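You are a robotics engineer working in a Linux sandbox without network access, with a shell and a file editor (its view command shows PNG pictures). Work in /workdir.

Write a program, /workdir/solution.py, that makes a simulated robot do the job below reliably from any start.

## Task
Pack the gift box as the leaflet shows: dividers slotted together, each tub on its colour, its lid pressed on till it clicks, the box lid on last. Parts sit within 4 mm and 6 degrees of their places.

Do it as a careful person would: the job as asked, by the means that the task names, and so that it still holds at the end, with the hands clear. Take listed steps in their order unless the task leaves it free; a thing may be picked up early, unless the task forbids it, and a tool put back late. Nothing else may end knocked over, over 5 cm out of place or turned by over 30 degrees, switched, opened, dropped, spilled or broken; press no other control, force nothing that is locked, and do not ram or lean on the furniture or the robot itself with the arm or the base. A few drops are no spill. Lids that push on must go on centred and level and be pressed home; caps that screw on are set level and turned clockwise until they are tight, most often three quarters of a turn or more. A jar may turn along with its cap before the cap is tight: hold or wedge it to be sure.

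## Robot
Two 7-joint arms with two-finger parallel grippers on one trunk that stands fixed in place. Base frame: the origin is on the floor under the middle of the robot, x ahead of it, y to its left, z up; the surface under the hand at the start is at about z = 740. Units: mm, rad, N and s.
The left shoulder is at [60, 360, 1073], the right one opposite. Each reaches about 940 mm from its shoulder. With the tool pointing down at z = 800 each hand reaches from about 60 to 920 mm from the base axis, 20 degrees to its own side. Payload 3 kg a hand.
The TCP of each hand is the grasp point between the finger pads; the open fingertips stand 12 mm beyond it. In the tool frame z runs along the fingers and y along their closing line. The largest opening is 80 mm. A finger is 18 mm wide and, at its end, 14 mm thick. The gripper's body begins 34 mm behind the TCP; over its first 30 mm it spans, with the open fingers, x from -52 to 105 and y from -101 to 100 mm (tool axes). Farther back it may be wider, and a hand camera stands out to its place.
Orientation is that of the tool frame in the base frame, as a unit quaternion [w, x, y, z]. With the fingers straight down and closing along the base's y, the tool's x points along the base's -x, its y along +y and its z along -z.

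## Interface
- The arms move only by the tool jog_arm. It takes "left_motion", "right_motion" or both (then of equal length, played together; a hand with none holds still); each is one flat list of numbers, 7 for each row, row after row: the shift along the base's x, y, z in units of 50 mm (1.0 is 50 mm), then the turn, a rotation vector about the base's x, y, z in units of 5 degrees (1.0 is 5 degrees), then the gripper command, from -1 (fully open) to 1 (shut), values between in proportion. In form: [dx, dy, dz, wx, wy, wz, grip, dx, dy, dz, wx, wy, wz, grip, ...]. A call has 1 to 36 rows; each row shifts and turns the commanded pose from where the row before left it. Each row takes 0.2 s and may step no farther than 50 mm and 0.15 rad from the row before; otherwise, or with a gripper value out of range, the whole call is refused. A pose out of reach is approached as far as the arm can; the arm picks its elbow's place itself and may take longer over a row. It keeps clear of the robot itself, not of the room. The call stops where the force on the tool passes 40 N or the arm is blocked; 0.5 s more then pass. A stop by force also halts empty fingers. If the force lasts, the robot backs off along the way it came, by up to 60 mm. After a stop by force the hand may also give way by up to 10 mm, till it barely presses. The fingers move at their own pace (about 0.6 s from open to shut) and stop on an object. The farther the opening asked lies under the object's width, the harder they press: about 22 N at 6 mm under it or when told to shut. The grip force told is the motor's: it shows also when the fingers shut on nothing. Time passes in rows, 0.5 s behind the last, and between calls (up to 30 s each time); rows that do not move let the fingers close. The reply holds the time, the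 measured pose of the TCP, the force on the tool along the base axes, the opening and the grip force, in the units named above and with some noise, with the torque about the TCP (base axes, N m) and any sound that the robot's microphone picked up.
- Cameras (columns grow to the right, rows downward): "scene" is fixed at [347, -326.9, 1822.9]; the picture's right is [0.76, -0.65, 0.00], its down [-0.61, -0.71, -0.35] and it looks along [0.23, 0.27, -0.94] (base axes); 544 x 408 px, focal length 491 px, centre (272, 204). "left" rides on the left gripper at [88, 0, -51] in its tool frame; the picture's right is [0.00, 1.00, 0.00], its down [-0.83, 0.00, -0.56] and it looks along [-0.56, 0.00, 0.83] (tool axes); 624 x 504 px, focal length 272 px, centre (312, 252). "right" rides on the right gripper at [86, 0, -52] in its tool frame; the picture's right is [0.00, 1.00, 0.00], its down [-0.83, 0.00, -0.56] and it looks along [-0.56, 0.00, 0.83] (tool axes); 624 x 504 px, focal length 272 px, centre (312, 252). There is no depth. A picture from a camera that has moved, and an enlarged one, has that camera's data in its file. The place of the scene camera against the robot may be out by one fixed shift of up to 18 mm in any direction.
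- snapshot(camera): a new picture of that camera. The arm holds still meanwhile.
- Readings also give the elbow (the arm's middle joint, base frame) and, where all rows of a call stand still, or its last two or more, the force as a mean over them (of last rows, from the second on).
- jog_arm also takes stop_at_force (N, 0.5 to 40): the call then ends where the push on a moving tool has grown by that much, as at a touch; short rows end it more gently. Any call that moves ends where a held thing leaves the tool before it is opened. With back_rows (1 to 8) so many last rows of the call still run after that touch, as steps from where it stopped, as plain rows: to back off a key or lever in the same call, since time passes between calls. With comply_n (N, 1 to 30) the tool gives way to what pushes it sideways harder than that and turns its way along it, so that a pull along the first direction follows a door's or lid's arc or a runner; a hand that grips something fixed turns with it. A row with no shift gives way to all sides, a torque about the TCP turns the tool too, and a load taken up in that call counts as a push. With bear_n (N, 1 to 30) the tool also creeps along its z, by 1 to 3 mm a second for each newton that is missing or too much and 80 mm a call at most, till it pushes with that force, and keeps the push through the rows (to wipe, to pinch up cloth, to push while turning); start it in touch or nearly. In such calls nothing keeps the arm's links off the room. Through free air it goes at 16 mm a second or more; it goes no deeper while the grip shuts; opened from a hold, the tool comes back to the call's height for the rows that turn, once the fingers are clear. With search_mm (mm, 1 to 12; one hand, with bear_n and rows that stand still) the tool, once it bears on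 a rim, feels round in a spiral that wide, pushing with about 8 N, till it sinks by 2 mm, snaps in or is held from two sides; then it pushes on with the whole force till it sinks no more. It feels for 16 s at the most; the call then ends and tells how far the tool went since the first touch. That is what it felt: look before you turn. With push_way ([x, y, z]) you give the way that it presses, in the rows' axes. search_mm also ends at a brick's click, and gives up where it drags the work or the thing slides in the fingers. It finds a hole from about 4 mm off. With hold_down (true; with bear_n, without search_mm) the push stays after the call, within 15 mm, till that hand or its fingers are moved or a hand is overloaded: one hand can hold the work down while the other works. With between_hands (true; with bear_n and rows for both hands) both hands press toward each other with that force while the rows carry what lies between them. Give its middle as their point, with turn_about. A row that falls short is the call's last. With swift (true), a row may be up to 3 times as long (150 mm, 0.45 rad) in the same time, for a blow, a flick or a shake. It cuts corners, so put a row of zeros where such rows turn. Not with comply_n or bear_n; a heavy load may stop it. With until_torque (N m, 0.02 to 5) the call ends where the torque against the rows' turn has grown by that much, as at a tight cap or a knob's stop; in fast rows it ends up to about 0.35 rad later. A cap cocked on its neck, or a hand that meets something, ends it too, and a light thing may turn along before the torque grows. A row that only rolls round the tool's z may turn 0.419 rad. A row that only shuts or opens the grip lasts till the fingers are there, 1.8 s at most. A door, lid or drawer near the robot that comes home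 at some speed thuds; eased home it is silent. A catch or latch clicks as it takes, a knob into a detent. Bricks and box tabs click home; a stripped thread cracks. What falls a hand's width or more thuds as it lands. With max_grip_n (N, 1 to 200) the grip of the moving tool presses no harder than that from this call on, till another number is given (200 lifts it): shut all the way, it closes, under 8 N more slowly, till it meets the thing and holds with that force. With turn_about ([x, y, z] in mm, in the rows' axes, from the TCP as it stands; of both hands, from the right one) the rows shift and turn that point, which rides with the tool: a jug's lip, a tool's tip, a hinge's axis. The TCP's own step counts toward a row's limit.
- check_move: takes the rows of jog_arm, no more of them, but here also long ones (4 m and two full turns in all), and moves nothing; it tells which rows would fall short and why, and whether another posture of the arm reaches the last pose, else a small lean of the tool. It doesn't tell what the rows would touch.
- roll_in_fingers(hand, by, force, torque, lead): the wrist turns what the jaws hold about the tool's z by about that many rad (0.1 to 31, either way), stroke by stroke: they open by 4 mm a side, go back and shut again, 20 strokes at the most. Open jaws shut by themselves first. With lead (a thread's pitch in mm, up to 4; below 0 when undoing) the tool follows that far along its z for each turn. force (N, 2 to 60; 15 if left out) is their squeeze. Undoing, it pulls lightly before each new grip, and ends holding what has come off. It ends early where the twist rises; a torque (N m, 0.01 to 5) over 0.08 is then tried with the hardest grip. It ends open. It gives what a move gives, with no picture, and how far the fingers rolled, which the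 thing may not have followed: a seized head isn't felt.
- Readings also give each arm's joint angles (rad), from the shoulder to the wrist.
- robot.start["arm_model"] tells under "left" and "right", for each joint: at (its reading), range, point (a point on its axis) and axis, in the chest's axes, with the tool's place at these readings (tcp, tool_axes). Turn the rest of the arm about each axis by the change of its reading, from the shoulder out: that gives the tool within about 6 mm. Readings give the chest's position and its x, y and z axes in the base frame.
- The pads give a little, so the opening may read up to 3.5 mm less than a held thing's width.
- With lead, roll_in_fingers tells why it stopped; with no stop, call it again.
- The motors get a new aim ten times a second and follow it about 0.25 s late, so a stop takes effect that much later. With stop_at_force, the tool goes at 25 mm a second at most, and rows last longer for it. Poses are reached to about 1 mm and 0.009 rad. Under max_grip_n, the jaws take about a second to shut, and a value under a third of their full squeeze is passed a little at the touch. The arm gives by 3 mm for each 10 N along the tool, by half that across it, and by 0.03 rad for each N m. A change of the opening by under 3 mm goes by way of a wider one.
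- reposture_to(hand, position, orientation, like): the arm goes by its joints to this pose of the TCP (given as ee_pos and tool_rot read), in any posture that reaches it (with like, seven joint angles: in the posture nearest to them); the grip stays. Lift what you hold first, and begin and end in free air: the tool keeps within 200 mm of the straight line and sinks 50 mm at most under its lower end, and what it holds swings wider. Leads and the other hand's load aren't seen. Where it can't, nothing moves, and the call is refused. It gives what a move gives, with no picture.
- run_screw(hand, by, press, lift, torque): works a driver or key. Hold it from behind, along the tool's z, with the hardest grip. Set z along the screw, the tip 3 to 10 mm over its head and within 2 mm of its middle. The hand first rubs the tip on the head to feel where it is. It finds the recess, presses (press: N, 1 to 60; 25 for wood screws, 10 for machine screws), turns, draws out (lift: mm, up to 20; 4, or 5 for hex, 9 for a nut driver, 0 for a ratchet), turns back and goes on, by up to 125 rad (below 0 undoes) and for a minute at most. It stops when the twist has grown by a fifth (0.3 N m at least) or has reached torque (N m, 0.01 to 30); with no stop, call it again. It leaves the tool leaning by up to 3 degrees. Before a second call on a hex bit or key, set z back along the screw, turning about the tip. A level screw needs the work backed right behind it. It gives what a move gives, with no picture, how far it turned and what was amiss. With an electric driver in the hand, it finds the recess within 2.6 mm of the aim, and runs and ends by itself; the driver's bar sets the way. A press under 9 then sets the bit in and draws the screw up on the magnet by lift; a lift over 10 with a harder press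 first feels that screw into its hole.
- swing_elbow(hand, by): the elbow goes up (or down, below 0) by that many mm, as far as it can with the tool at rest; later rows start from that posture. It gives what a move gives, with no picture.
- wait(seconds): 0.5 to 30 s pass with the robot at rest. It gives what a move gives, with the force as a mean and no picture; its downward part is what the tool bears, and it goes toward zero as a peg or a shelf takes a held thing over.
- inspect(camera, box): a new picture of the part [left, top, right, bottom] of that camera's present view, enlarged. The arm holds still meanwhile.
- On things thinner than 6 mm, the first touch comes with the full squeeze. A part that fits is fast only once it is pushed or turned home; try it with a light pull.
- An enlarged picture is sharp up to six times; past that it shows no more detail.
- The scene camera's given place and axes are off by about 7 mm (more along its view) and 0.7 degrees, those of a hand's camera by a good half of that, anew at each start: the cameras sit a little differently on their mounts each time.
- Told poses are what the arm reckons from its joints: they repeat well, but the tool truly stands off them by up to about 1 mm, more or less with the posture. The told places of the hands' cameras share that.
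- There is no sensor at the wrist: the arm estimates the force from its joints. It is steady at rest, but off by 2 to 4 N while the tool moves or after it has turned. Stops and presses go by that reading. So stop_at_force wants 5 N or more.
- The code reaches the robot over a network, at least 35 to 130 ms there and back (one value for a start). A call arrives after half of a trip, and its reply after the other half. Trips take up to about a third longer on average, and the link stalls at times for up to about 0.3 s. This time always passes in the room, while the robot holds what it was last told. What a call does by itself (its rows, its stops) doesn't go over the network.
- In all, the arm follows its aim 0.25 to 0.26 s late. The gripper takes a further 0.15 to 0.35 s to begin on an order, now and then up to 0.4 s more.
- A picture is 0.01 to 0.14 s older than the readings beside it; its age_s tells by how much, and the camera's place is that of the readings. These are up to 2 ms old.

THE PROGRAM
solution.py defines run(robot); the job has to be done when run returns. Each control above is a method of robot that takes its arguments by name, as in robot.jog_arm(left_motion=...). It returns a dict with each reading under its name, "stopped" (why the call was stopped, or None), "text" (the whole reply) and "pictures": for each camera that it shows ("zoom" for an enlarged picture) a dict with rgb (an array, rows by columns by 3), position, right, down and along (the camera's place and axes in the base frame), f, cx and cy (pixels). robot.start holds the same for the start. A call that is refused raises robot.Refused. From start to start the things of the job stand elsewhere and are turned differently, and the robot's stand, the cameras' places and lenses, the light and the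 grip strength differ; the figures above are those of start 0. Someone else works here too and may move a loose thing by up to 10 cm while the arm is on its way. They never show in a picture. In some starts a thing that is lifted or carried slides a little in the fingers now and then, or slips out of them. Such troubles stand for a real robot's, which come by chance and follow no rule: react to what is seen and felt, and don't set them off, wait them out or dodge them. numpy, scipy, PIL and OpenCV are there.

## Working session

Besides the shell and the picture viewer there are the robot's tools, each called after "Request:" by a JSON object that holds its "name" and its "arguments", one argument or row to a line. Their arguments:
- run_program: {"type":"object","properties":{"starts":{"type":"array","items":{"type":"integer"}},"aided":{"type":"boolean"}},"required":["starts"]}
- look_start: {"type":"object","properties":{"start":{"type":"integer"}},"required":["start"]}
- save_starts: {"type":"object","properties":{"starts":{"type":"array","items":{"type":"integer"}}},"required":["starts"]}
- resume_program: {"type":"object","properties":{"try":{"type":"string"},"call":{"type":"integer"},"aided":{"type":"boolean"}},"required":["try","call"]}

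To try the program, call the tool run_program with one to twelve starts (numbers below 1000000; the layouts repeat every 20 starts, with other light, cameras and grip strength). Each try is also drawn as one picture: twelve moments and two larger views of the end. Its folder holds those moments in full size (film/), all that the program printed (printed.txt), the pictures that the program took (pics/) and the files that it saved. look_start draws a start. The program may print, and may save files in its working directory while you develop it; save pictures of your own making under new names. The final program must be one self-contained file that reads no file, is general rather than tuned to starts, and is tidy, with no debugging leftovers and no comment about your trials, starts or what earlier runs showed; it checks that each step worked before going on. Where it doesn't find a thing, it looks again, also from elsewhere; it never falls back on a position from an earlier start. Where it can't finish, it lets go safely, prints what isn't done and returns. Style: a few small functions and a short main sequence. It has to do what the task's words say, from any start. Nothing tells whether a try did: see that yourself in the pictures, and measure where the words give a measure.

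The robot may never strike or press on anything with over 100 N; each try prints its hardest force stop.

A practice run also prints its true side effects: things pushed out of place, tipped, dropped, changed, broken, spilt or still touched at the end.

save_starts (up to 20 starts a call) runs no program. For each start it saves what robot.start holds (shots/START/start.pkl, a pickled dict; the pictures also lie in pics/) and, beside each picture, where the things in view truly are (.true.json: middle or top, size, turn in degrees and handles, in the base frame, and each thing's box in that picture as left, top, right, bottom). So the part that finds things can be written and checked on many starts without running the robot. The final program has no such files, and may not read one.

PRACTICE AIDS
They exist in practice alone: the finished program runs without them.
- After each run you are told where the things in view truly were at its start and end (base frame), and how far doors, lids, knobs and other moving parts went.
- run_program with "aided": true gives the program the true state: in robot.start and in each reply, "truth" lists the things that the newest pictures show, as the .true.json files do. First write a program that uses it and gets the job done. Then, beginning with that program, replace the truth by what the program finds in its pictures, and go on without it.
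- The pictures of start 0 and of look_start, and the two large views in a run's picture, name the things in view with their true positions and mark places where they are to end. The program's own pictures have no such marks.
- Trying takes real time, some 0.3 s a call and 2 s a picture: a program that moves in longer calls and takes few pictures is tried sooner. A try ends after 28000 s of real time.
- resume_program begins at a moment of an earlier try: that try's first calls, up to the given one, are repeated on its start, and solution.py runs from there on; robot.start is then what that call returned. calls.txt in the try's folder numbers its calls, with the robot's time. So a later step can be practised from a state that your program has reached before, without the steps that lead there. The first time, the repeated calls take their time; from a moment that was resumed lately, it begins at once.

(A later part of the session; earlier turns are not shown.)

```bash
cd /workdir && ls runs/014_start15/film runs/014_start15/pics | head -30; python - <<'E'
import pickle,cv2,numpy as np
ims=[]
for s in (10,15,16):
    C=pickle.load(open(f'/workdir/runs/014_start{s}/calls.pkl','rb'))
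    P=C[0][2]['pictures']['scene']; print(s,P['position'],P['along'])
    ims.append(cv2.imdecode(P['rgb'],1)[...,::-1])
    for i,c in enumerate(C):
        if 'leant' in c[2].get('text',''): print(s,i,c[2]['t'],[l for l in c[2]['text'].split('\n') if 'leant' in l],c[2]['left_elbow'],c[2]['left_ee_pos'])
import glob
f=sorted(glob.glob('/workdir/runs/014_start15/film/*'))[6]
ims.append(cv2.resize(cv2.imread(f),(544,408)))
cv2.imwrite('view/a.png',np.vstack([np.hstack(ims[:2]),np.hstack(ims[2:])]))
E
```

```text
runs/014_start15/film:
00_0s.png
01_26s.png
02_65s.png
03_89s.png
04_115s.png
05_148s.png
06_213s.png
07_267s.png
08_334s.png
09_419s.png
10_575s.png
11_667s.png

runs/014_start15/pics:
000_left.json
000_left.png
000_right.json
000_right.png
000_scene.json
000_scene.png
005_left.json
005_left.png
009_right.json
009_right.png
011_right.json
011_right.png
014_right.json
014_right.png
018_left.json
10 [ 496.6  568.8 1745.9] [ 0.1219 -0.4059 -0.9057]
10 91 172.0 ['the left forearm leant on something, up to 29 N'] [181.1, 535.1, 1320.9] [467.8, 197.9, 1048.4]
10 92 173.7 ['the left forearm leant on something, up to 32 N'] [167.1, 515.9, 1338.8] [467.0, 198.2, 1048.3]
10 93 175.5 ['the left forearm leant on something, up to 35 N'] [154.1, 513.1, 1346.0] [465.0, 207.1, 1044.5]
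10 94 177.3 ['the left forearm leant on something, up to 42 N'] [142.3, 503.9, 1354.0] [463.8, 211.5, 1041.8]
10 95 179.1 ['the left forearm leant on something, up to 39 N'] [129.9, 498.9, 1360.0] [461.6, 219.7, 1037.8]
10 96 180.9 ['the left forearm leant on something, up to 49 N'] [117.0, 498.9, 1363.0] [459.0, 231.1, 1033.2]
10 97 182.8 ['the left forearm leant on something, up to 77 N'] [104.1, 498.2, 1365.9] [455.6, 242.7, 1028.0]
15 [ -221.4 -1245.5  1870.3] [ 0.4518  0.6419 -0.6196]
15 179 329.3 ['the left forearm leant on something, up to 12 N'] [58.0, 449.1, 1387.1] [467.2, 304.5, 995.8]
15 180 331.9 ['the left forearm leant on something, up to 8 N'] [82.8, 395.8, 1396.8] [417.1, 99.4, 1060.3]
15 182 334.3 ['the left forearm leant on something, up to 23 N'] [56.1, 450.2, 1386.9] [462.4, 288.2, 1004.8]
15 183 335.4 ['the left forearm leant on something, up to 34 N'] [56.1, 449.1, 1387.1] [464.6, 299.4, 999.9]
15 184 337.8 ['the left forearm leant on something, up to 14 N'] [83.1, 396.0, 1396.9] [417.2, 99.7, 1061.1]
15 186 340.6 ['the left forearm leant on something, up to 39 N'] [56.9, 449.0, 1387.0] [467.0, 305.5, 998.4]
15 187 343.2 ['the left forearm leant on something, up to 12 N'] [82.0, 397.1, 1397.0] [417.2, 99.2, 1060.2]
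15 189 345.9 ['the left forearm leant on something, up to 19 N'] [54.9, 449.0, 1386.8] [468.2, 308.0, 999.9]
15 190 348.1 ['the left forearm leant on something, up to 18 N'] [55.1, 448.0, 1387.1] [468.0, 308.8, 999.9]
15 192 354.8 ['the left forearm leant on something, up to 16 N'] [55.1, 448.0, 1387.1] [468.0, 308.8, 999.9]
15 194 356.3 ['the left forearm leant on something, up to 17 N'] [55.1, 448.0, 1387.1] [468.0, 308.7, 999.9]
15 195 359.1 ['the left forearm leant on something, up to 11 N'] [55.1, 448.0, 1387.1] [468.0, 308.8, 999.9]
15 196 361.0 ['the left forearm leant on something, up to 10 N'] [55.1, 448.0, 1387.1] [468.0, 308.8, 999.9]
15 197 362.3 ['the left forearm leant on something, up to 13 N'] [55.1, 448.0, 1387.1] [468.0, 308.5, 1000.1]
15 198 366.1 ['the left forearm leant on something, up to 13 N'] [55.1, 448.0, 1387.1] [468.1, 308.5, 1000.2]
15 200 367.6 ['the left forearm leant on something, up to 13 N'] [55.1, 448.0, 1387.1] [468.1, 308.5, 1000.2]
15 201 370.1 ['the left forearm leant on something, up to 13 N'] [55.1, 448.0, 1387.1] [468.1, 308.6, 1000.2]
15 202 371.6 ['the left forearm leant on something, up to 15 N'] [55.1, 448.0, 1387.1] [468.0, 308.4, 1000.2]
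15 203 372.8 ['the left forearm leant on something, up to 12 N'] [55.1, 448.0, 1387.1] [468.1, 308.6, 1000.2]
15 204 374.4 ['the left forearm leant on something, up to 7 N'] [55.1, 448.0, 1387.1] [468.1, 308.6, 1000.2]
15 205 375.8 ['the left forearm leant on something, up to 13 N'] [55.1, 448.0, 1387.1] [468.0, 308.5, 1000.2]
15 206 377.1 ['the left forearm leant on something, up to 12 N'] [55.1, 448.0, 1387.1] [468.1, 308.7, 1000.2]
15 208 380.6 ['the left forearm leant on something, up to 17 N'] [55.1, 448.0, 1387.1] [468.1, 308.7, 1000.3]
15 210 387.3 ['the left forearm leant on something, up to 13 N'] [55.1, 448.0, 1387.1] [468.1, 308.7, 1000.3]
15 212 388.9 ['the left forearm leant on something, up to 13 N'] [55.1, 448.0, 1387.1] [468.1, 308.7, 1000.3]
15 213 391.4 ['the left forearm leant on something, up to 11 N'] [55.1, 448.0, 1387.1] [468.1, 308.7, 1000.3]
15 214 393.5 ['the left forearm leant on something, up to 12 N'] [55.1, 448.0, 1387.1] [468.1, 308.7, 1000.3]
15 215 394.9 ['the left forearm leant on something, up to 11 N'] [55.1, 448.0, 1387.1] [468.0, 308.6, 1000.3]
15 216 397.4 ['the left forearm leant on something, up to 10 N'] [55.1, 448.0, 1387.1] [468.0, 308.7, 1000.2]
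15 218 399.0 ['the left forearm leant on something, up to 9 N'] [55.1, 448.0, 1387.1] [468.0, 308.6, 1000.2]
15 219 401.4 ['the left forearm leant on something, up to 8 N'] [55.1, 448.0, 1387.1] [468.0, 308.6, 1000.2]
15 220 402.9 ['the left forearm leant on something, up to 11 N'] [55.1, 448.0, 1387.1] [467.9, 308.6, 1000.2]
15 221 404.1 ['the left forearm leant on something, up to 11 N'] [55.1, 448.0, 1387.1] [468.1, 308.7, 1000.3]
15 222 405.8 ['the left forearm leant on something, up to 6 N'] [55.1, 448.0, 1387.1] [468.1, 308.7, 1000.2]
15 223 407.2 ['the left forearm leant on something, up to 11 N'] [55.1, 448.0, 1387.1] [468.0, 308.6, 1000.3]
15 224 408.6 ['the left forearm leant on something, up to 8 N'] [55.1, 448.0, 1387.1] [468.1, 308.7, 1000.3]
15 226 412.2 ['the left forearm leant on something, up to 13 N'] [55.1, 448.0, 1387.1] [468.0, 308.8, 1000.4]
15 228 418.7 ['the left forearm leant on something, up to 8 N'] [55.0, 448.0, 1388.0] [468.1, 308.7, 1000.2]
15 230 420.2 ['the left forearm leant on something, up to 8 N'] [55.0, 448.0, 1388.0] [468.1, 308.7, 1000.3]
15 231 422.8 ['the left forearm leant on something, up to 6 N'] [55.0, 448.0, 1388.0] [468.0, 308.7, 1000.2]
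15 233 425.8 ['the left forearm leant on something, up to 8 N'] [55.0, 448.0, 1388.0] [468.0, 308.7, 1000.3]
15 234 428.7 ['the left forearm leant on something, up to 8 N'] [55.0, 448.0, 1388.0] [468.0, 308.8, 1000.2]
15 236 430.4 ['the left forearm leant on something, up to 8 N'] [55.0, 448.0, 1388.0] [468.0, 308.7, 1000.3]
15 237 431.5 ['the left forearm leant on something, up to 4 N'] [55.0, 448.0, 1388.0] [468.0, 308.8, 1000.2]
15 239 435.5 ['the left forearm leant on something, up to 5 N'] [55.0, 448.0, 1388.0] [467.9, 308.8, 1000.3]
15 240 436.7 ['the left forearm leant on something, up to 4 N'] [55.0, 448.0, 1388.0] [468.0, 308.8, 1000.3]
15 242 439.6 ['the left forearm leant on something, up to 4 N'] [55.0, 448.0, 1388.0] [468.0, 308.8, 1000.2]
15 245 444.7 ['the left forearm leant on something, up to 9 N'] [55.0, 448.0, 1388.0] [468.0, 308.9, 1000.2]
15 247 450.8 ['the left forearm leant on something, up to 5 N'] [55.0, 448.0, 1388.0] [468.1, 308.8, 1000.2]
15 249 452.3 ['the left forearm leant on something, up to 7 N'] [55.0, 448.0, 1388.0] [468.0, 308.9, 1000.2]
15 263 476.0 ['the left forearm leant on something, up to 5 N'] [55.1, 447.1, 1388.2] [468.0, 308.9, 1000.2]
15 265 481.6 ['the left forearm leant on something, up to 8 N'] [55.1, 447.1, 1388.2] [468.0, 309.0, 1000.2]
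15 308 556.1 ['the left forearm leant on something, up to 31 N'] [52.0, 449.9, 1386.9] [459.5, 276.5, 995.8]
15 309 557.5 ['the left forearm leant on something, up to 27 N'] [52.1, 446.9, 1388.0] [467.3, 309.3, 1000.7]
15 328 600.5 ['the left forearm leant on something, up to 21 N'] [49.9, 450.0, 1387.0] [457.1, 270.6, 995.5]
16 [    4.1 -1344.1  1880.1] [ 0.3195  0.6874 -0.6522]
16 230 455.3 ['the left forearm leant on something, up to 13 N'] [52.9, 449.9, 1387.0] [450.3, 276.4, 992.4]
16 233 460.2 ['the left forearm leant on something, up to 15 N'] [51.2, 450.9, 1386.1] [446.0, 263.6, 1005.9]
16 234 461.4 ['the left forearm leant on something, up to 55 N'] [49.9, 450.1, 1387.1] [450.2, 279.1, 999.4]
16 235 463.8 ['the left forearm leant on something, up to 17 N'] [82.0, 391.0, 1397.1] [402.1, 78.6, 1059.6]
16 237 467.2 ['the left forearm leant on something, up to 53 N'] [47.1, 436.0, 1389.9] [448.8, 277.6, 999.7]
```

View /workdir/view/a.png

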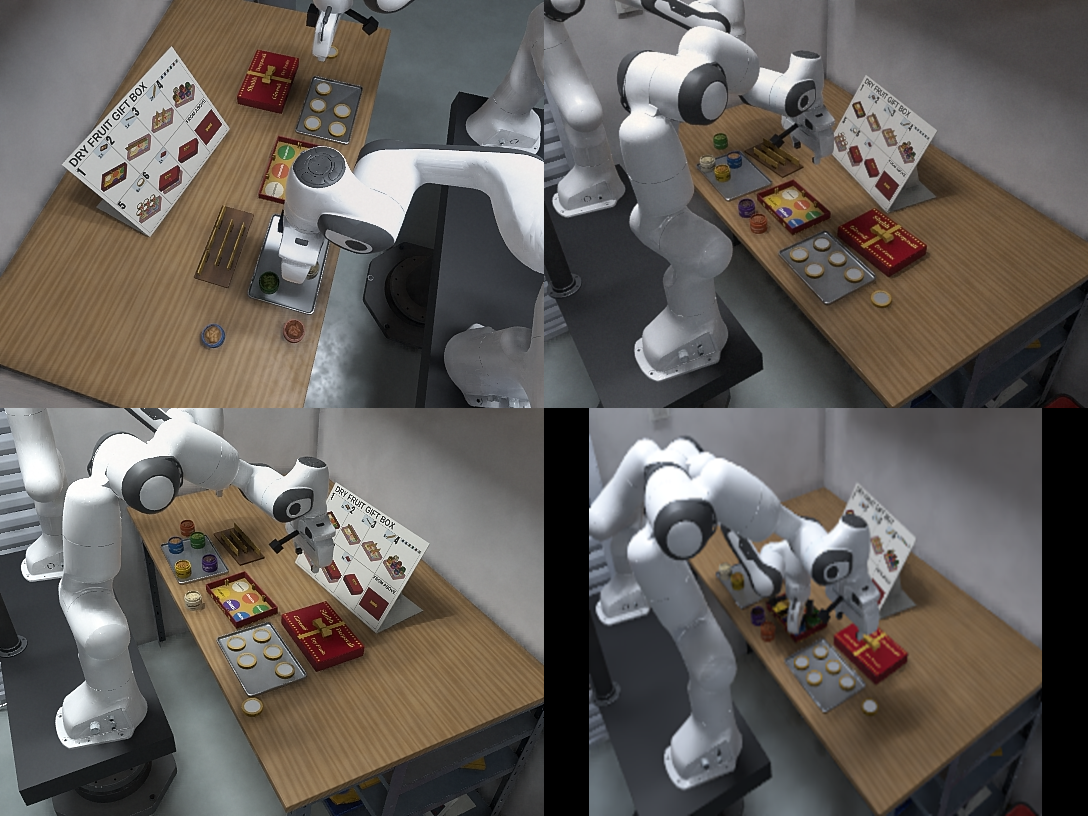

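```bash
cd /workdir; ls; wc -l src/*.py; cat src/a_geometry.py src/b_parts.py
```

```text
dev
pics
runs
shots
solution.py
src
src_v1
start0
view
   63 src/a_geometry.py
   65 src/b_parts.py
  219 src/c_vision.py
   87 src/d_arm.py
  102 src/e_bench.py
  151 src/f_handling.py
  158 src/g_job.py
  845 total
"""Packs the gift box: dividers, tubs, tub lids and the box lid, in the leaflet's order.

Every part is found in the hand cameras' pictures by fitting its outline.  A pose is a 4x4
matrix in the base frame; lengths are in mm and angles in degrees.
"""
from contextlib import suppress
from copy import copy
from dataclasses import dataclass, replace
from itertools import product

import cv2
import numpy as np
from scipy.ndimage import binary_erosion, gaussian_filter1d
from scipy.optimize import least_squares, linear_sum_assignment
from scipy.spatial.transform import Rotation

# ---------------------------------------------------------------- poses

TABLE = 740.0


def shift(x=0.0, y=0.0, z=0.0):
    pose = np.eye(4)
    pose[:3, 3] = x, y, z
    return pose


def turn(x=0.0, y=0.0, z=0.0):
    pose = np.eye(4)
    pose[:3, :3] = Rotation.from_rotvec([x, y, z], degrees=True).as_matrix()
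    return pose


def step(six):
    return shift(*six[:3]) @ turn(*six[3:])


def apply(pose, points):
    return np.asarray(points, float) @ pose[:3, :3].T + pose[:3, 3]


def where(pose):
    return pose[:3, 3]


def heading(pose):
    return np.degrees(np.arctan2(pose[1, 0], pose[0, 0]))


def tilt(pose):
    return np.degrees(np.arccos(np.clip(pose[2, 2], -1, 1)))


def gap(a, b):
    """Level distance between two poses."""
    return np.linalg.norm(where(a)[:2] - where(b)[:2])


def tool_at(point, yaw=0.0, pitch=0.0):
    """Fingers down; the camera looks towards yaw, more steeply the greater the pitch."""
    return shift(*point) @ turn(z=yaw) @ turn(y=180 + pitch)


# ---------------------------------------------------------------- the parts

# Colours are (log red/green, log green/blue), which shade hardly changes.
WOOD, RED, GOLD, STEEL = (0.22, 0.32), (0.90, 0.0), (0.24, 0.68), (0.0, 0.0)
TUB_COLOURS = {"pistachio": (-0.41, 0.50), "walnut": (-0.27, -0.28), "almond": (0.60, 0.36),
               "date": (0.26, -0.47), "cashew": (0.06, 0.14), "raisin": (0.18, 0.90)}
DARKER, LIGHTER = -1, 1     # in place of a colour: compared with what is round it
FLOOR = 4.0                 # height of the box floor, and of the trays' floors
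CELLS = [(x, y) for y in (-68.0, 0.0, 68.0) for x in (34.0, -34.0)]


def ring(radius, z, x=0.0, y=0.0):
    angles = np.linspace(0, 2 * np.pi, 48, endpoint=False)
    return np.c_[x + radius * np.cos(angles), y + radius * np.sin(angles), np.full(48, z)]


def block(x, y, z):
    return np.array([(a, b, c) for a in x for b in y for c in z], float)


@dataclass(frozen=True, eq=False)
class Shape:
    """A thing as convex pieces (corner points, colour); its origin is under its middle."""
    name: str
    pieces: tuple
    rounding: float = 0.0   # radius of its corners, seen from above

    @property
    def points(self):
        return np.vstack([corners for corners, _ in self.pieces])

    @property
    def size(self):
        """Half its length, half its width, and its height."""
        return self.points.max(0)

    @property
    def colour(self):
        return self.pieces[0][1]

    def top_edge(self):
        """What shows of a divider against the box's floor, which has its colour."""
        return replace(self, pieces=((self.points[self.points[:, 2] > 0], LIGHTER),))


def tub_shape(name):
    body = np.vstack([ring(26, 0.5), ring(26.1, 33.5), ring(23.6, 41.8)])
    return Shape(name + " tub", ((body, TUB_COLOURS[name]), (ring(22.1, 41.8), DARKER)), 26)


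def divider_shape(name, length):
    return Shape(name + " divider", ((block((-length / 2, length / 2), (-1, 1), (0, 26)), GOLD),))


BOX = Shape("box", ((block((-71, 71), (-105, 105), (FLOOR, 30)), RED),))
BOX_LID = Shape("box lid", ((block((-76, 76), (-110, 110), (0, 38)), RED),))
BOW = Shape("bow", ((block((-16, 16), (-38, 38), (38, 55)), GOLD),))
LONG, SHORT = divider_shape("long", 202), divider_shape("short", 134)
TUBS = {name: tub_shape(name) for name in TUB_COLOURS}
LID = Shape("tub lid", ((ring(21, 10.2), STEEL),
                        (np.vstack([ring(27.1, 0), ring(27.1, 10.3), ring(26.4, 11)]), GOLD)), 27)
TRAY = Shape("tray", ((np.vstack([ring(14, z, x, y) for x in (-73.5, 73.5) for y in (-108.5, 108.5)
                                  for z in (2, 13)]), STEEL),), 14)
```

```bash
cd /workdir; cat src/c_vision.py
```

```text
# ---------------------------------------------------------------- seeing

OUTLINE_POINTS = 120


def chroma(rgb):
    logs = np.log(rgb + 6.0)
    return np.stack([logs[..., 0] - logs[..., 1], logs[..., 1] - logs[..., 2]], -1)


def colour_cast(rgb):
    """How far the camera's colours are off, judged by the wooden table."""
    colours, wood = chroma(cv2.blur(rgb.astype(np.float32), (5, 5)))[::4, ::4].reshape(-1, 2), WOOD
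    for width in (0.2, 0.12, 0.12):
        wood = np.median(colours[np.linalg.norm(colours - wood, axis=1) < width], axis=0)
    return np.nan_to_num(wood - WOOD)


def hand_pieces(opening):
    """The fingers and the hand's body as convex pieces in the tool frame."""
    pieces = [block((-30, 30), (-101, 101), (-60, -35))]
    for side in (-1, 1):
        pad, back, knee, root = side * (opening / 2 + np.array([0, 15, 20, 37]))
        pieces.append(block((-9, 9), (pad, back), (-8, 12)))
        pieces.append(np.vstack([block((-10, 10), (pad, back), (-4,)), block((-16, 16), (knee, root), (-45,))]))
    return pieces


class View:
    """A picture with its camera's pose and a mask of what is in plain view."""

    def __init__(self, picture, mount, cast=0.0):
        self.told = shift(*picture["position"])
        axes = np.c_[picture["right"], picture["down"], picture["along"]]
        self.told[:3, :3] = Rotation.from_matrix(axes).as_matrix()
        self.camera = self.told @ mount
        self.f, self.centre = picture["f"], np.array([picture["cx"], picture["cy"]]) - 0.5
        self.rgb = cv2.GaussianBlur(picture["rgb"].astype(np.float32), (0, 0), 0.7)
        self.cast = cast
        self.clear = np.ones(self.rgb.shape[:2], np.float32)

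    def project(self, points):
        local = (points - where(self.camera)) @ self.camera[:3, :3]
        return self.centre + self.f * local[..., :2] / np.maximum(local[..., 2:], 1.0)

    def without(self, blocks):
        """The same view, less what these convex blocks hide."""
        view = copy(self)
        view.clear = self.clear.copy()
        for corners in blocks:
            if np.max((corners - where(self.camera)) @ self.camera[:3, 2]) > 1:
                hull = cv2.convexHull(np.clip(self.project(corners), -30000, 30000).astype(np.int32))
                cv2.fillConvexPoly(view.clear, hull, 0.0)
        return view

    def unshaded(self):
        """The same view in even brightness, free of the glints and shadows on bare steel."""
        view = copy(self)
        view.rgb = 120 * (self.rgb + 6) / (self.rgb + 6).mean(2, keepdims=True) - 6
        return view

    def read(self, pixels):
        """Colours at a 2-D array of pixels, and whether each is in plain view."""
        pixels = pixels.astype(np.float32)
        rgb = cv2.remap(self.rgb, pixels, None, cv2.INTER_LINEAR, borderMode=cv2.BORDER_REPLICATE)
        return rgb, cv2.remap(self.clear, pixels, None, cv2.INTER_NEAREST) > 0

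    def colours(self, points):
        rgb, seen = self.read(self.project(points))
        return chroma(rgb) - self.cast, seen

    def scale(self, pose):
        """Pixels to a millimetre at this pose."""
        return self.f / max((where(pose) - where(self.camera)) @ self.camera[:3, 2], 20.0)


def outline(view, pose, corners):
    """Points on a convex piece's outline (its own frame), with the outward normals in the picture."""
    pixels = view.project(apply(pose, corners))
    first = cv2.convexHull(pixels.astype(np.float32), returnPoints=False)[:, 0]
    second = np.roll(first, -1)
    along = pixels[second] - pixels[first]
    length = np.linalg.norm(along, axis=1)
    counts = np.maximum(1, np.round(OUTLINE_POINTS * length ** 0.6 / np.sum(length ** 0.6))).astype(int)
    side = np.repeat(np.arange(len(first)), counts)
    share = np.concatenate([(np.arange(n) + 0.5) / n for n in counts])[:, None]
    normals = np.c_[along[:, 1], -along[:, 0]] / np.maximum(length, 1e-6)[:, None]
    return corners[first][side] * (1 - share) + corners[second][side] * share, normals[side]


def edges(view, pose, piece, reach):
    """Looks up to reach pixels across a piece's outline for the edge where its colour ends."""
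    points, normals = outline(view, pose, piece[0])
    offsets = np.arange(-reach - 4, reach + 4.1, 0.5)
    pixels = view.project(apply(pose, points))[:, None] + offsets[:, None] * normals[:, None]
    rgb, seen = view.read(pixels)
    if piece[1] in (DARKER, LIGHTER):
        brightness = np.log(gaussian_filter1d(rgb.mean(2), 1.0, axis=1) + 10)
        rise = 10 * piece[1] * (brightness[:, 5:-7] - brightness[:, 7:-5])
    else:
        unlike = gaussian_filter1d(np.linalg.norm(chroma(rgb) - view.cast - piece[1], axis=2), 1.5, axis=1)
        rise = (unlike[:, 12:] - unlike[:, :-12]) / (0.25 + unlike[:, :-12])
    slope = np.linalg.norm(gaussian_filter1d(rgb, 1.2, axis=1, order=1), axis=2)[:, 6:-6]
    slope /= 20 + gaussian_filter1d(rgb.mean(2), 6, axis=1)[:, 6:-6]
    strength = slope * np.clip(rise + 0.1, 0, 1)
    best = 1 + np.argmax((strength * np.exp(-0.7 * (offsets[6:-6] / reach) ** 2))[:, 1:-1], axis=1)
    rows = np.arange(len(best))
    before, peak, after = (strength[rows, best + i] for i in (-1, 0, 1))
    nudge = np.clip((after - before) / np.maximum(2 * peak - before - after, 1e-6) / 4, -0.25, 0.25)
    found = pixels[rows, best + 6] + nudge[:, None] * normals
    weight = np.clip(peak / 0.02, 0, 1) * (peak >= np.maximum(before, after))
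    visible = seen[rows, best + 2] & seen[rows, best + 10]
    return points[visible], normals[visible], found[visible], weight[visible]


def fit(views, shape, pose, freedom, doubt=8.0):
    """Refines a pose, good to doubt mm, by the shape's edges in these views.

    freedom: how far it may be off along and about its own axes.  Returns the pose and its
    match, the share of the outline that lies on edges."""
    start, six, freedom = pose, np.zeros(6), np.maximum(freedom, 1e-4)
    scale = max(view.scale(pose) for view in views)
    for reach in np.geomspace(max(doubt * scale, 3), 3, 6).round():
        measured = [(view, *edges(view, pose, piece, reach)) for view in views for piece in shape.pieces]
        weight = np.concatenate([m[4] for m in measured])
        if len(weight) < 12:
            return start, 0.0

        def misses(six):
            moved = start @ step(six)
            return np.concatenate([np.sum((view.project(apply(moved, points)) - found) * normals, 1)
                                   for view, points, normals, found, _ in measured])

        slopes = np.stack([(misses(six + d) - misses(six)) / 0.01 for d in 0.01 * np.eye(6)], 1) * freedom
        for softness in (reach / 2, reach / 3, reach / 4):
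            miss = misses(six)
            trust = weight / (1 + (miss / softness) ** 2) ** 2 / softness ** 2 / 4
            six -= freedom * np.linalg.solve(slopes.T * trust @ slopes + np.eye(6),
                                             slopes.T * trust @ miss + six / freedom)
        pose = start @ step(six)
    expected = max(len(weight), 0.4 * OUTLINE_POINTS * len(measured))
    return pose, float(np.sum(weight * (np.abs(misses(six)) < 1.0 + 0.3 * scale)) / expected)


def best_of(fits):
    return max(fits, key=lambda pose_and_match: pose_and_match[1])


def refit(views, shape, pose, freedom, doubt=5.0):
    """Like fit, but a poor match gives way to a clearly better one begun from around the pose."""
    first = fit(views, shape, pose, freedom, doubt)
    if first[1] > 0.6:
        return first
    offsets = product(*[(-0.8 * far, 0, 0.8 * far) if far > 2.5 else (0,) for far in freedom[:3]])
    best = best_of(fit(views, shape, pose @ shift(*offset), freedom, doubt) for offset in offsets)
    return best if best[1] > first[1] + 0.12 else first


def stencil(shape, yaw, cell):
    """The edges of the shape's top, seen from above, as complex numbers of twice their direction."""
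    half = int(np.linalg.norm(shape.size[:2]) / cell) + 4
    marks = np.zeros((2 * half + 1,) * 2, np.complex64)
    for corners, _ in shape.pieces:
        top = apply(turn(z=yaw), corners[corners[:, 2] > corners[:, 2].max() - 0.5]) / cell + half
        top = cv2.convexHull(top[:, :2].astype(np.float32))[:, 0]
        for a, b in zip(top, np.roll(top, -1, 0)):
            along = complex(*(b - a))
            places = np.linspace(a, b, int(2 * abs(along)) + 1, endpoint=False).round().astype(int)
            np.add.at(marks, tuple(places.T), -along ** 2 / abs(along) / len(places))
    return marks / np.abs(marks).sum()


def candidates(view, shape, level, region, yaws, count):
    """The poses within a region (x0, x1, y0, y1) where edges of its colour are most like the shape's top."""
    cell = 2.0
    border = int(np.linalg.norm(shape.size[:2]) / cell) + 4
    xs, ys = (np.arange(low - cell * border, high + cell * border, cell) for low, high in (region[:2], region[2:]))
    grid = np.stack(np.meshgrid(xs, ys, [level + shape.size[2]], indexing="ij"), -1)[:, :, 0]
    rgb, seen = view.read(view.project(grid))
    width = np.clip(0.5 * np.linalg.norm(np.subtract(shape.colour, WOOD)), 0.15, 0.3)
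    likeness = np.exp(-np.sum((chroma(rgb) - view.cast - shape.colour) ** 2, 2) / width ** 2)
    slope_x, slope_y = np.gradient(cv2.GaussianBlur(np.log(rgb + 10), (0, 0), 0.6), axis=(0, 1))
    slope = slope_x + 1j * slope_y
    field = np.sum(slope ** 2, 2) / (np.sum(np.abs(slope) ** 2, 2) + 0.005)
    field *= (0.15 + cv2.dilate(likeness, np.ones((3, 3)))) * binary_erosion(seen, iterations=2)
    scores = np.array([sum(cv2.filter2D(np.float32(part(field)), -1, np.float32(part(marks))) for part in (np.real, np.imag))
                       for marks in (stencil(shape, yaw, cell) for yaw in yaws)])[:, border:-border, border:-border]
    best, found = scores.max(0), []
    while len(found) < count and best.max() > 0.06:
        i, j = np.unravel_index(best.argmax(), best.shape)
        found.append(shift(xs[i + border], ys[j + border], level) @ turn(z=yaws[scores[:, i, j].argmax()]))
        cv2.circle(best, (int(j), int(i)), 6, -1.0, -1)
    return found


def has_its_colour(view, shape, pose):
    """Whether the colour just inside the outline is the shape's own rather than another thing's."""
    points, normals = outline(view, pose, shape.pieces[0][0])
    inwards = np.array([2, 3])[:, None, None] * max(0.7 * view.scale(pose), 1.0) * normals
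    rgb, seen = view.read(view.project(apply(pose, points)) - inwards)
    if not seen.any():
        return False
    colour = np.median(chroma(rgb[seen]), axis=0) - view.cast
    known = np.array([shape.colour, WOOD, RED, STEEL, *TUB_COLOURS.values()])
    distances = np.min([np.linalg.norm(colour - depth * known, axis=1) for depth in np.linspace(0.6, 1.1, 6)], axis=0)
    return distances[0] < max(distances.min() + 0.05, 0.15)


def find(view, shape, level, region, yaws=(0,), count=8):
    """The poses of the things of this shape that stand within a region, the best match first."""
    freedom = [8, 8, 1, 0, 0, 4 * (len(yaws) > 1)]
    fits = [fit([view], shape, pose, freedom) for pose in candidates(view, shape, level, region, yaws, count)]
    found = []
    for pose, match in sorted(fits, key=lambda pair: -pair[1]):
        if match > 0.43 and has_its_colour(view, shape, pose) and all(gap(pose, other) > 25 for other in found):
            found.append(pose)
    return found
```

```bash
cd /workdir; cat src/d_arm.py src/e_bench.py
```

```text
# ---------------------------------------------------------------- moving


class Setback(Exception):
    """A step that did not work out."""


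def need(condition, complaint):
    if not condition:
        raise Setback(complaint)


class Arm:
    """One arm with its gripper and its camera."""

    def __init__(self, robot, name, side):
        self.robot, self.name, self.side = robot, name, side
        self.shoulder = shift(60, 360 * side, 1073)
        self.reply, self.opening, self.clicks = robot.start, 80.0, 0
        self.taken_at = None    # the tool's pose where it took what it holds
        self.mount, self.cast = np.eye(4), colour_cast(robot.start["pictures"][name]["rgb"])

    @property
    def pose(self):
        w, x, y, z = self.reply[self.name + "_tool_rot"]
        pose = shift(*self.reply[self.name + "_ee_pos"])
        pose[:3, :3] = Rotation.from_quat([x, y, z, w]).as_matrix()
        return pose

    @property
    def width(self):
        return self.reply[self.name + "_gripper_width"]

    def hand(self):
        return [apply(self.pose, piece) for piece in hand_pieces(self.width)]

    def way_to(self, goal):
        turning = Rotation.from_matrix(goal[:3, :3] @ self.pose[:3, :3].T).as_rotvec(degrees=True)
        return np.r_[where(goal) - where(self.pose), turning]

    def jog(self, way, shares, **options):
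        """Goes the way in rows of these shares; returns why it was stopped, if it was."""
        rows = [[*share * way[:3] / 50, *share * way[3:] / 5, 1 - self.opening / 40] for share in shares]
        for first in range(0, len(rows), 36):
            motion = [float(number) for row in rows[first:first + 36] for number in row]
            self.reply = self.robot.jog_arm(**{self.name + "_motion": motion}, **options)
            self.clicks += "snap" in str(self.reply.get("heard"))
            if self.reply["stopped"]:
                break
        return self.reply["stopped"]

    def move(self, goal):
        """Goes straight to a pose through free air, easing in and out."""
        way = self.way_to(goal)
        count = int(max(np.linalg.norm(way[:3]) / 31.5, np.linalg.norm(way[3:]) / 5)) + 2
        shares = np.diff(1 - np.cos(np.linspace(0, np.pi, count + 1))) / 2
        stopped = self.jog(way, [*shares, 0])
        need(not stopped, f"the {self.name} hand was stopped: {stopped}")

    def settle(self, goal):
        """Goes to a pose and corrects what it is off."""
        for _ in range(3):
            self.move(goal)
            way = self.way_to(goal)
            if np.linalg.norm(way[:2]) < 1.0 and abs(way[2]) < 1.5 and np.linalg.norm(way[3:]) < 0.6:
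                break
        need(np.linalg.norm(way) < 3, f"the {self.name} hand does not reach")

    def feel(self, goal, force):
        """Goes slowly to a pose; returns whether it met something on the way."""
        way = self.way_to(goal)
        count = int(np.linalg.norm(way[:3]) / 2.5) + 1
        return bool(self.jog(way, [1 / count] * count + [0], stop_at_force=force))

    def rise(self, height):
        if where(self.pose)[2] < height:
            self.move(shift(z=height - where(self.pose)[2]) @ self.pose)

    def fingers(self, opening):
        self.opening = opening
        self.jog(np.zeros(6), [0, 0, 0])

    def look(self):
        picture = self.robot.snapshot(camera=self.name)["pictures"][self.name]
        return View(picture, self.mount, self.cast).without(self.hand())


# ---------------------------------------------------------------- the bench

SAFE = TABLE + 100          # the fingers, and all that they hold but the box lid, clear everything here
TURNS = np.arange(-30, 31, 3)
ON_TABLE = [6, 6, 0.5, 0, 0, 3]
BOX_REGION = (400, 800, -250, 200)


class Bench:
    """The two arms and what is known of the box."""

    def __init__(self, robot):
        self.left, self.right = Arm(robot, "left", 1), Arm(robot, "right", -1)
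        self.box = shift(590, -30, TABLE)
        self.cells = {}     # each tub's cell, in the box's frame
        self.packed = []    # the parts that are in the box

    def near_box(self, x, y, z):
        return where(self.box) + [x, y, z]

    def other(self, arm):
        return self.right if arm is self.left else self.left

    def park(self, arm):
        aside = tool_at(self.near_box(-60, 380 * arm.side, 260))
        if np.linalg.norm(arm.way_to(aside)) > 20:
            arm.rise(SAFE)
            arm.move(aside)

    def survey(self, arm, attempt):
        """A picture of this arm's half of the table, from another place at each attempt."""
        x, y, pitch = [(-40, 270, 15), (20, 350, 25), (-110, 170, 5)][attempt % 3]
        self.park(self.other(arm))
        arm.rise(SAFE)
        arm.opening = 80
        arm.move(tool_at(self.near_box(x, (y if arm.side > 0 else -70 - y), 320), 0, pitch))
        return arm.look()

    def refind_box(self, views):
        """Follows the box, which may have been moved."""
        def fitted(pose):
            hidden = [apply(pose @ part.seat, part.shape.points) for part in self.packed]
            return refit([view.without(hidden) for view in views], BOX, pose, ON_TABLE)

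        pose, match = fitted(self.box)
        if match < 0.4:
            guesses = candidates(views[-1], BOX, TABLE, BOX_REGION, TURNS, 3)
            pose, match = best_of([(pose, match), *map(fitted, guesses)])
        need(match > 0.4, "the box is not where it was")
        self.box = pose


def find_box(view):
    """The empty box, as it seems to stand to a camera that may sit askew."""
    fits = [fit([view], BOX, pose, [10, 10, 8, 0.5, 0.5, 5], 14) for pose in candidates(view, BOX, TABLE, BOX_REGION, TURNS, 2)]
    need(fits and best_of(fits)[1] > 0.4, "the box is not to be seen")
    return best_of(fits)[0]


def read_spots(view, box):
    """Which tub belongs in which cell, by the colours on the box's floor."""
    colours = [np.median(view.colours(apply(box, ring(20, FLOOR, *cell))[None])[0][0], axis=0) for cell in CELLS]
    names, unlike = list(TUB_COLOURS), np.array(colours)[:, None] - list(TUB_COLOURS.values())
    cells, tubs = linear_sum_assignment(np.sum(unlike ** 2, axis=2))
    return {names[tub]: shift(*CELLS[cell], FLOOR) for cell, tub in zip(cells, tubs)}


def calibrate(bench, arm):
    """Finds how the camera truly sits on the hand, from three looks at the empty box."""
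    sights, marks = [], np.vstack([BOX.points, [(*cell, FLOOR) for cell in CELLS]])
    for x, y, z, yaw, pitch in [(-40, 0, 160, 0, 5), (-30, 0, 200, -45, -5), (20, 20, 160, -90, 15)]:
        arm.move(tool_at(bench.near_box(x, y * arm.side, z), yaw * arm.side, pitch))
        view = arm.look()
        pose = find_box(view)
        bench.cells = bench.cells or read_spots(view, pose)
        spots = [(apply(cell, ring(27, 0)), TUB_COLOURS[name]) for name, cell in bench.cells.items()]
        pose, match = fit([view], replace(BOX, pieces=(*BOX.pieces, *spots)), pose, [10, 10, 8, 1, 1, 5], 6)
        need(match > 0.55, "the box is not seen clearly")
        sights.append((view, view.project(apply(pose, marks))))

    def misses(guess):
        for view, _ in sights:
            view.camera = view.told @ step(guess[:6])
        box = shift(*guess[6:8], TABLE) @ turn(z=guess[8])
        return np.ravel([view.project(apply(box, marks)) - pixels for view, pixels in sights])

    best = least_squares(misses, [0, 0, 0, 0, 0, 0, *where(pose)[:2], heading(pose)])
    need(np.std(best.fun) < 1.5, "the looks at the box disagree")
    arm.mount, bench.box = step(best.x[:6]), shift(*best.x[6:8], TABLE) @ turn(z=best.x[8])


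def get_ready(bench, attempt):
    for arm in (bench.right, bench.left):
        arm.rise(TABLE + 220)
        bench.park(arm)
    bench.cells = {}
    bench.box = shift(*where(find_box(bench.survey(bench.left, attempt + 2)))[:2], TABLE)
    for arm in (bench.right, bench.left):
        bench.park(bench.other(arm))
        calibrate(bench, arm)
```

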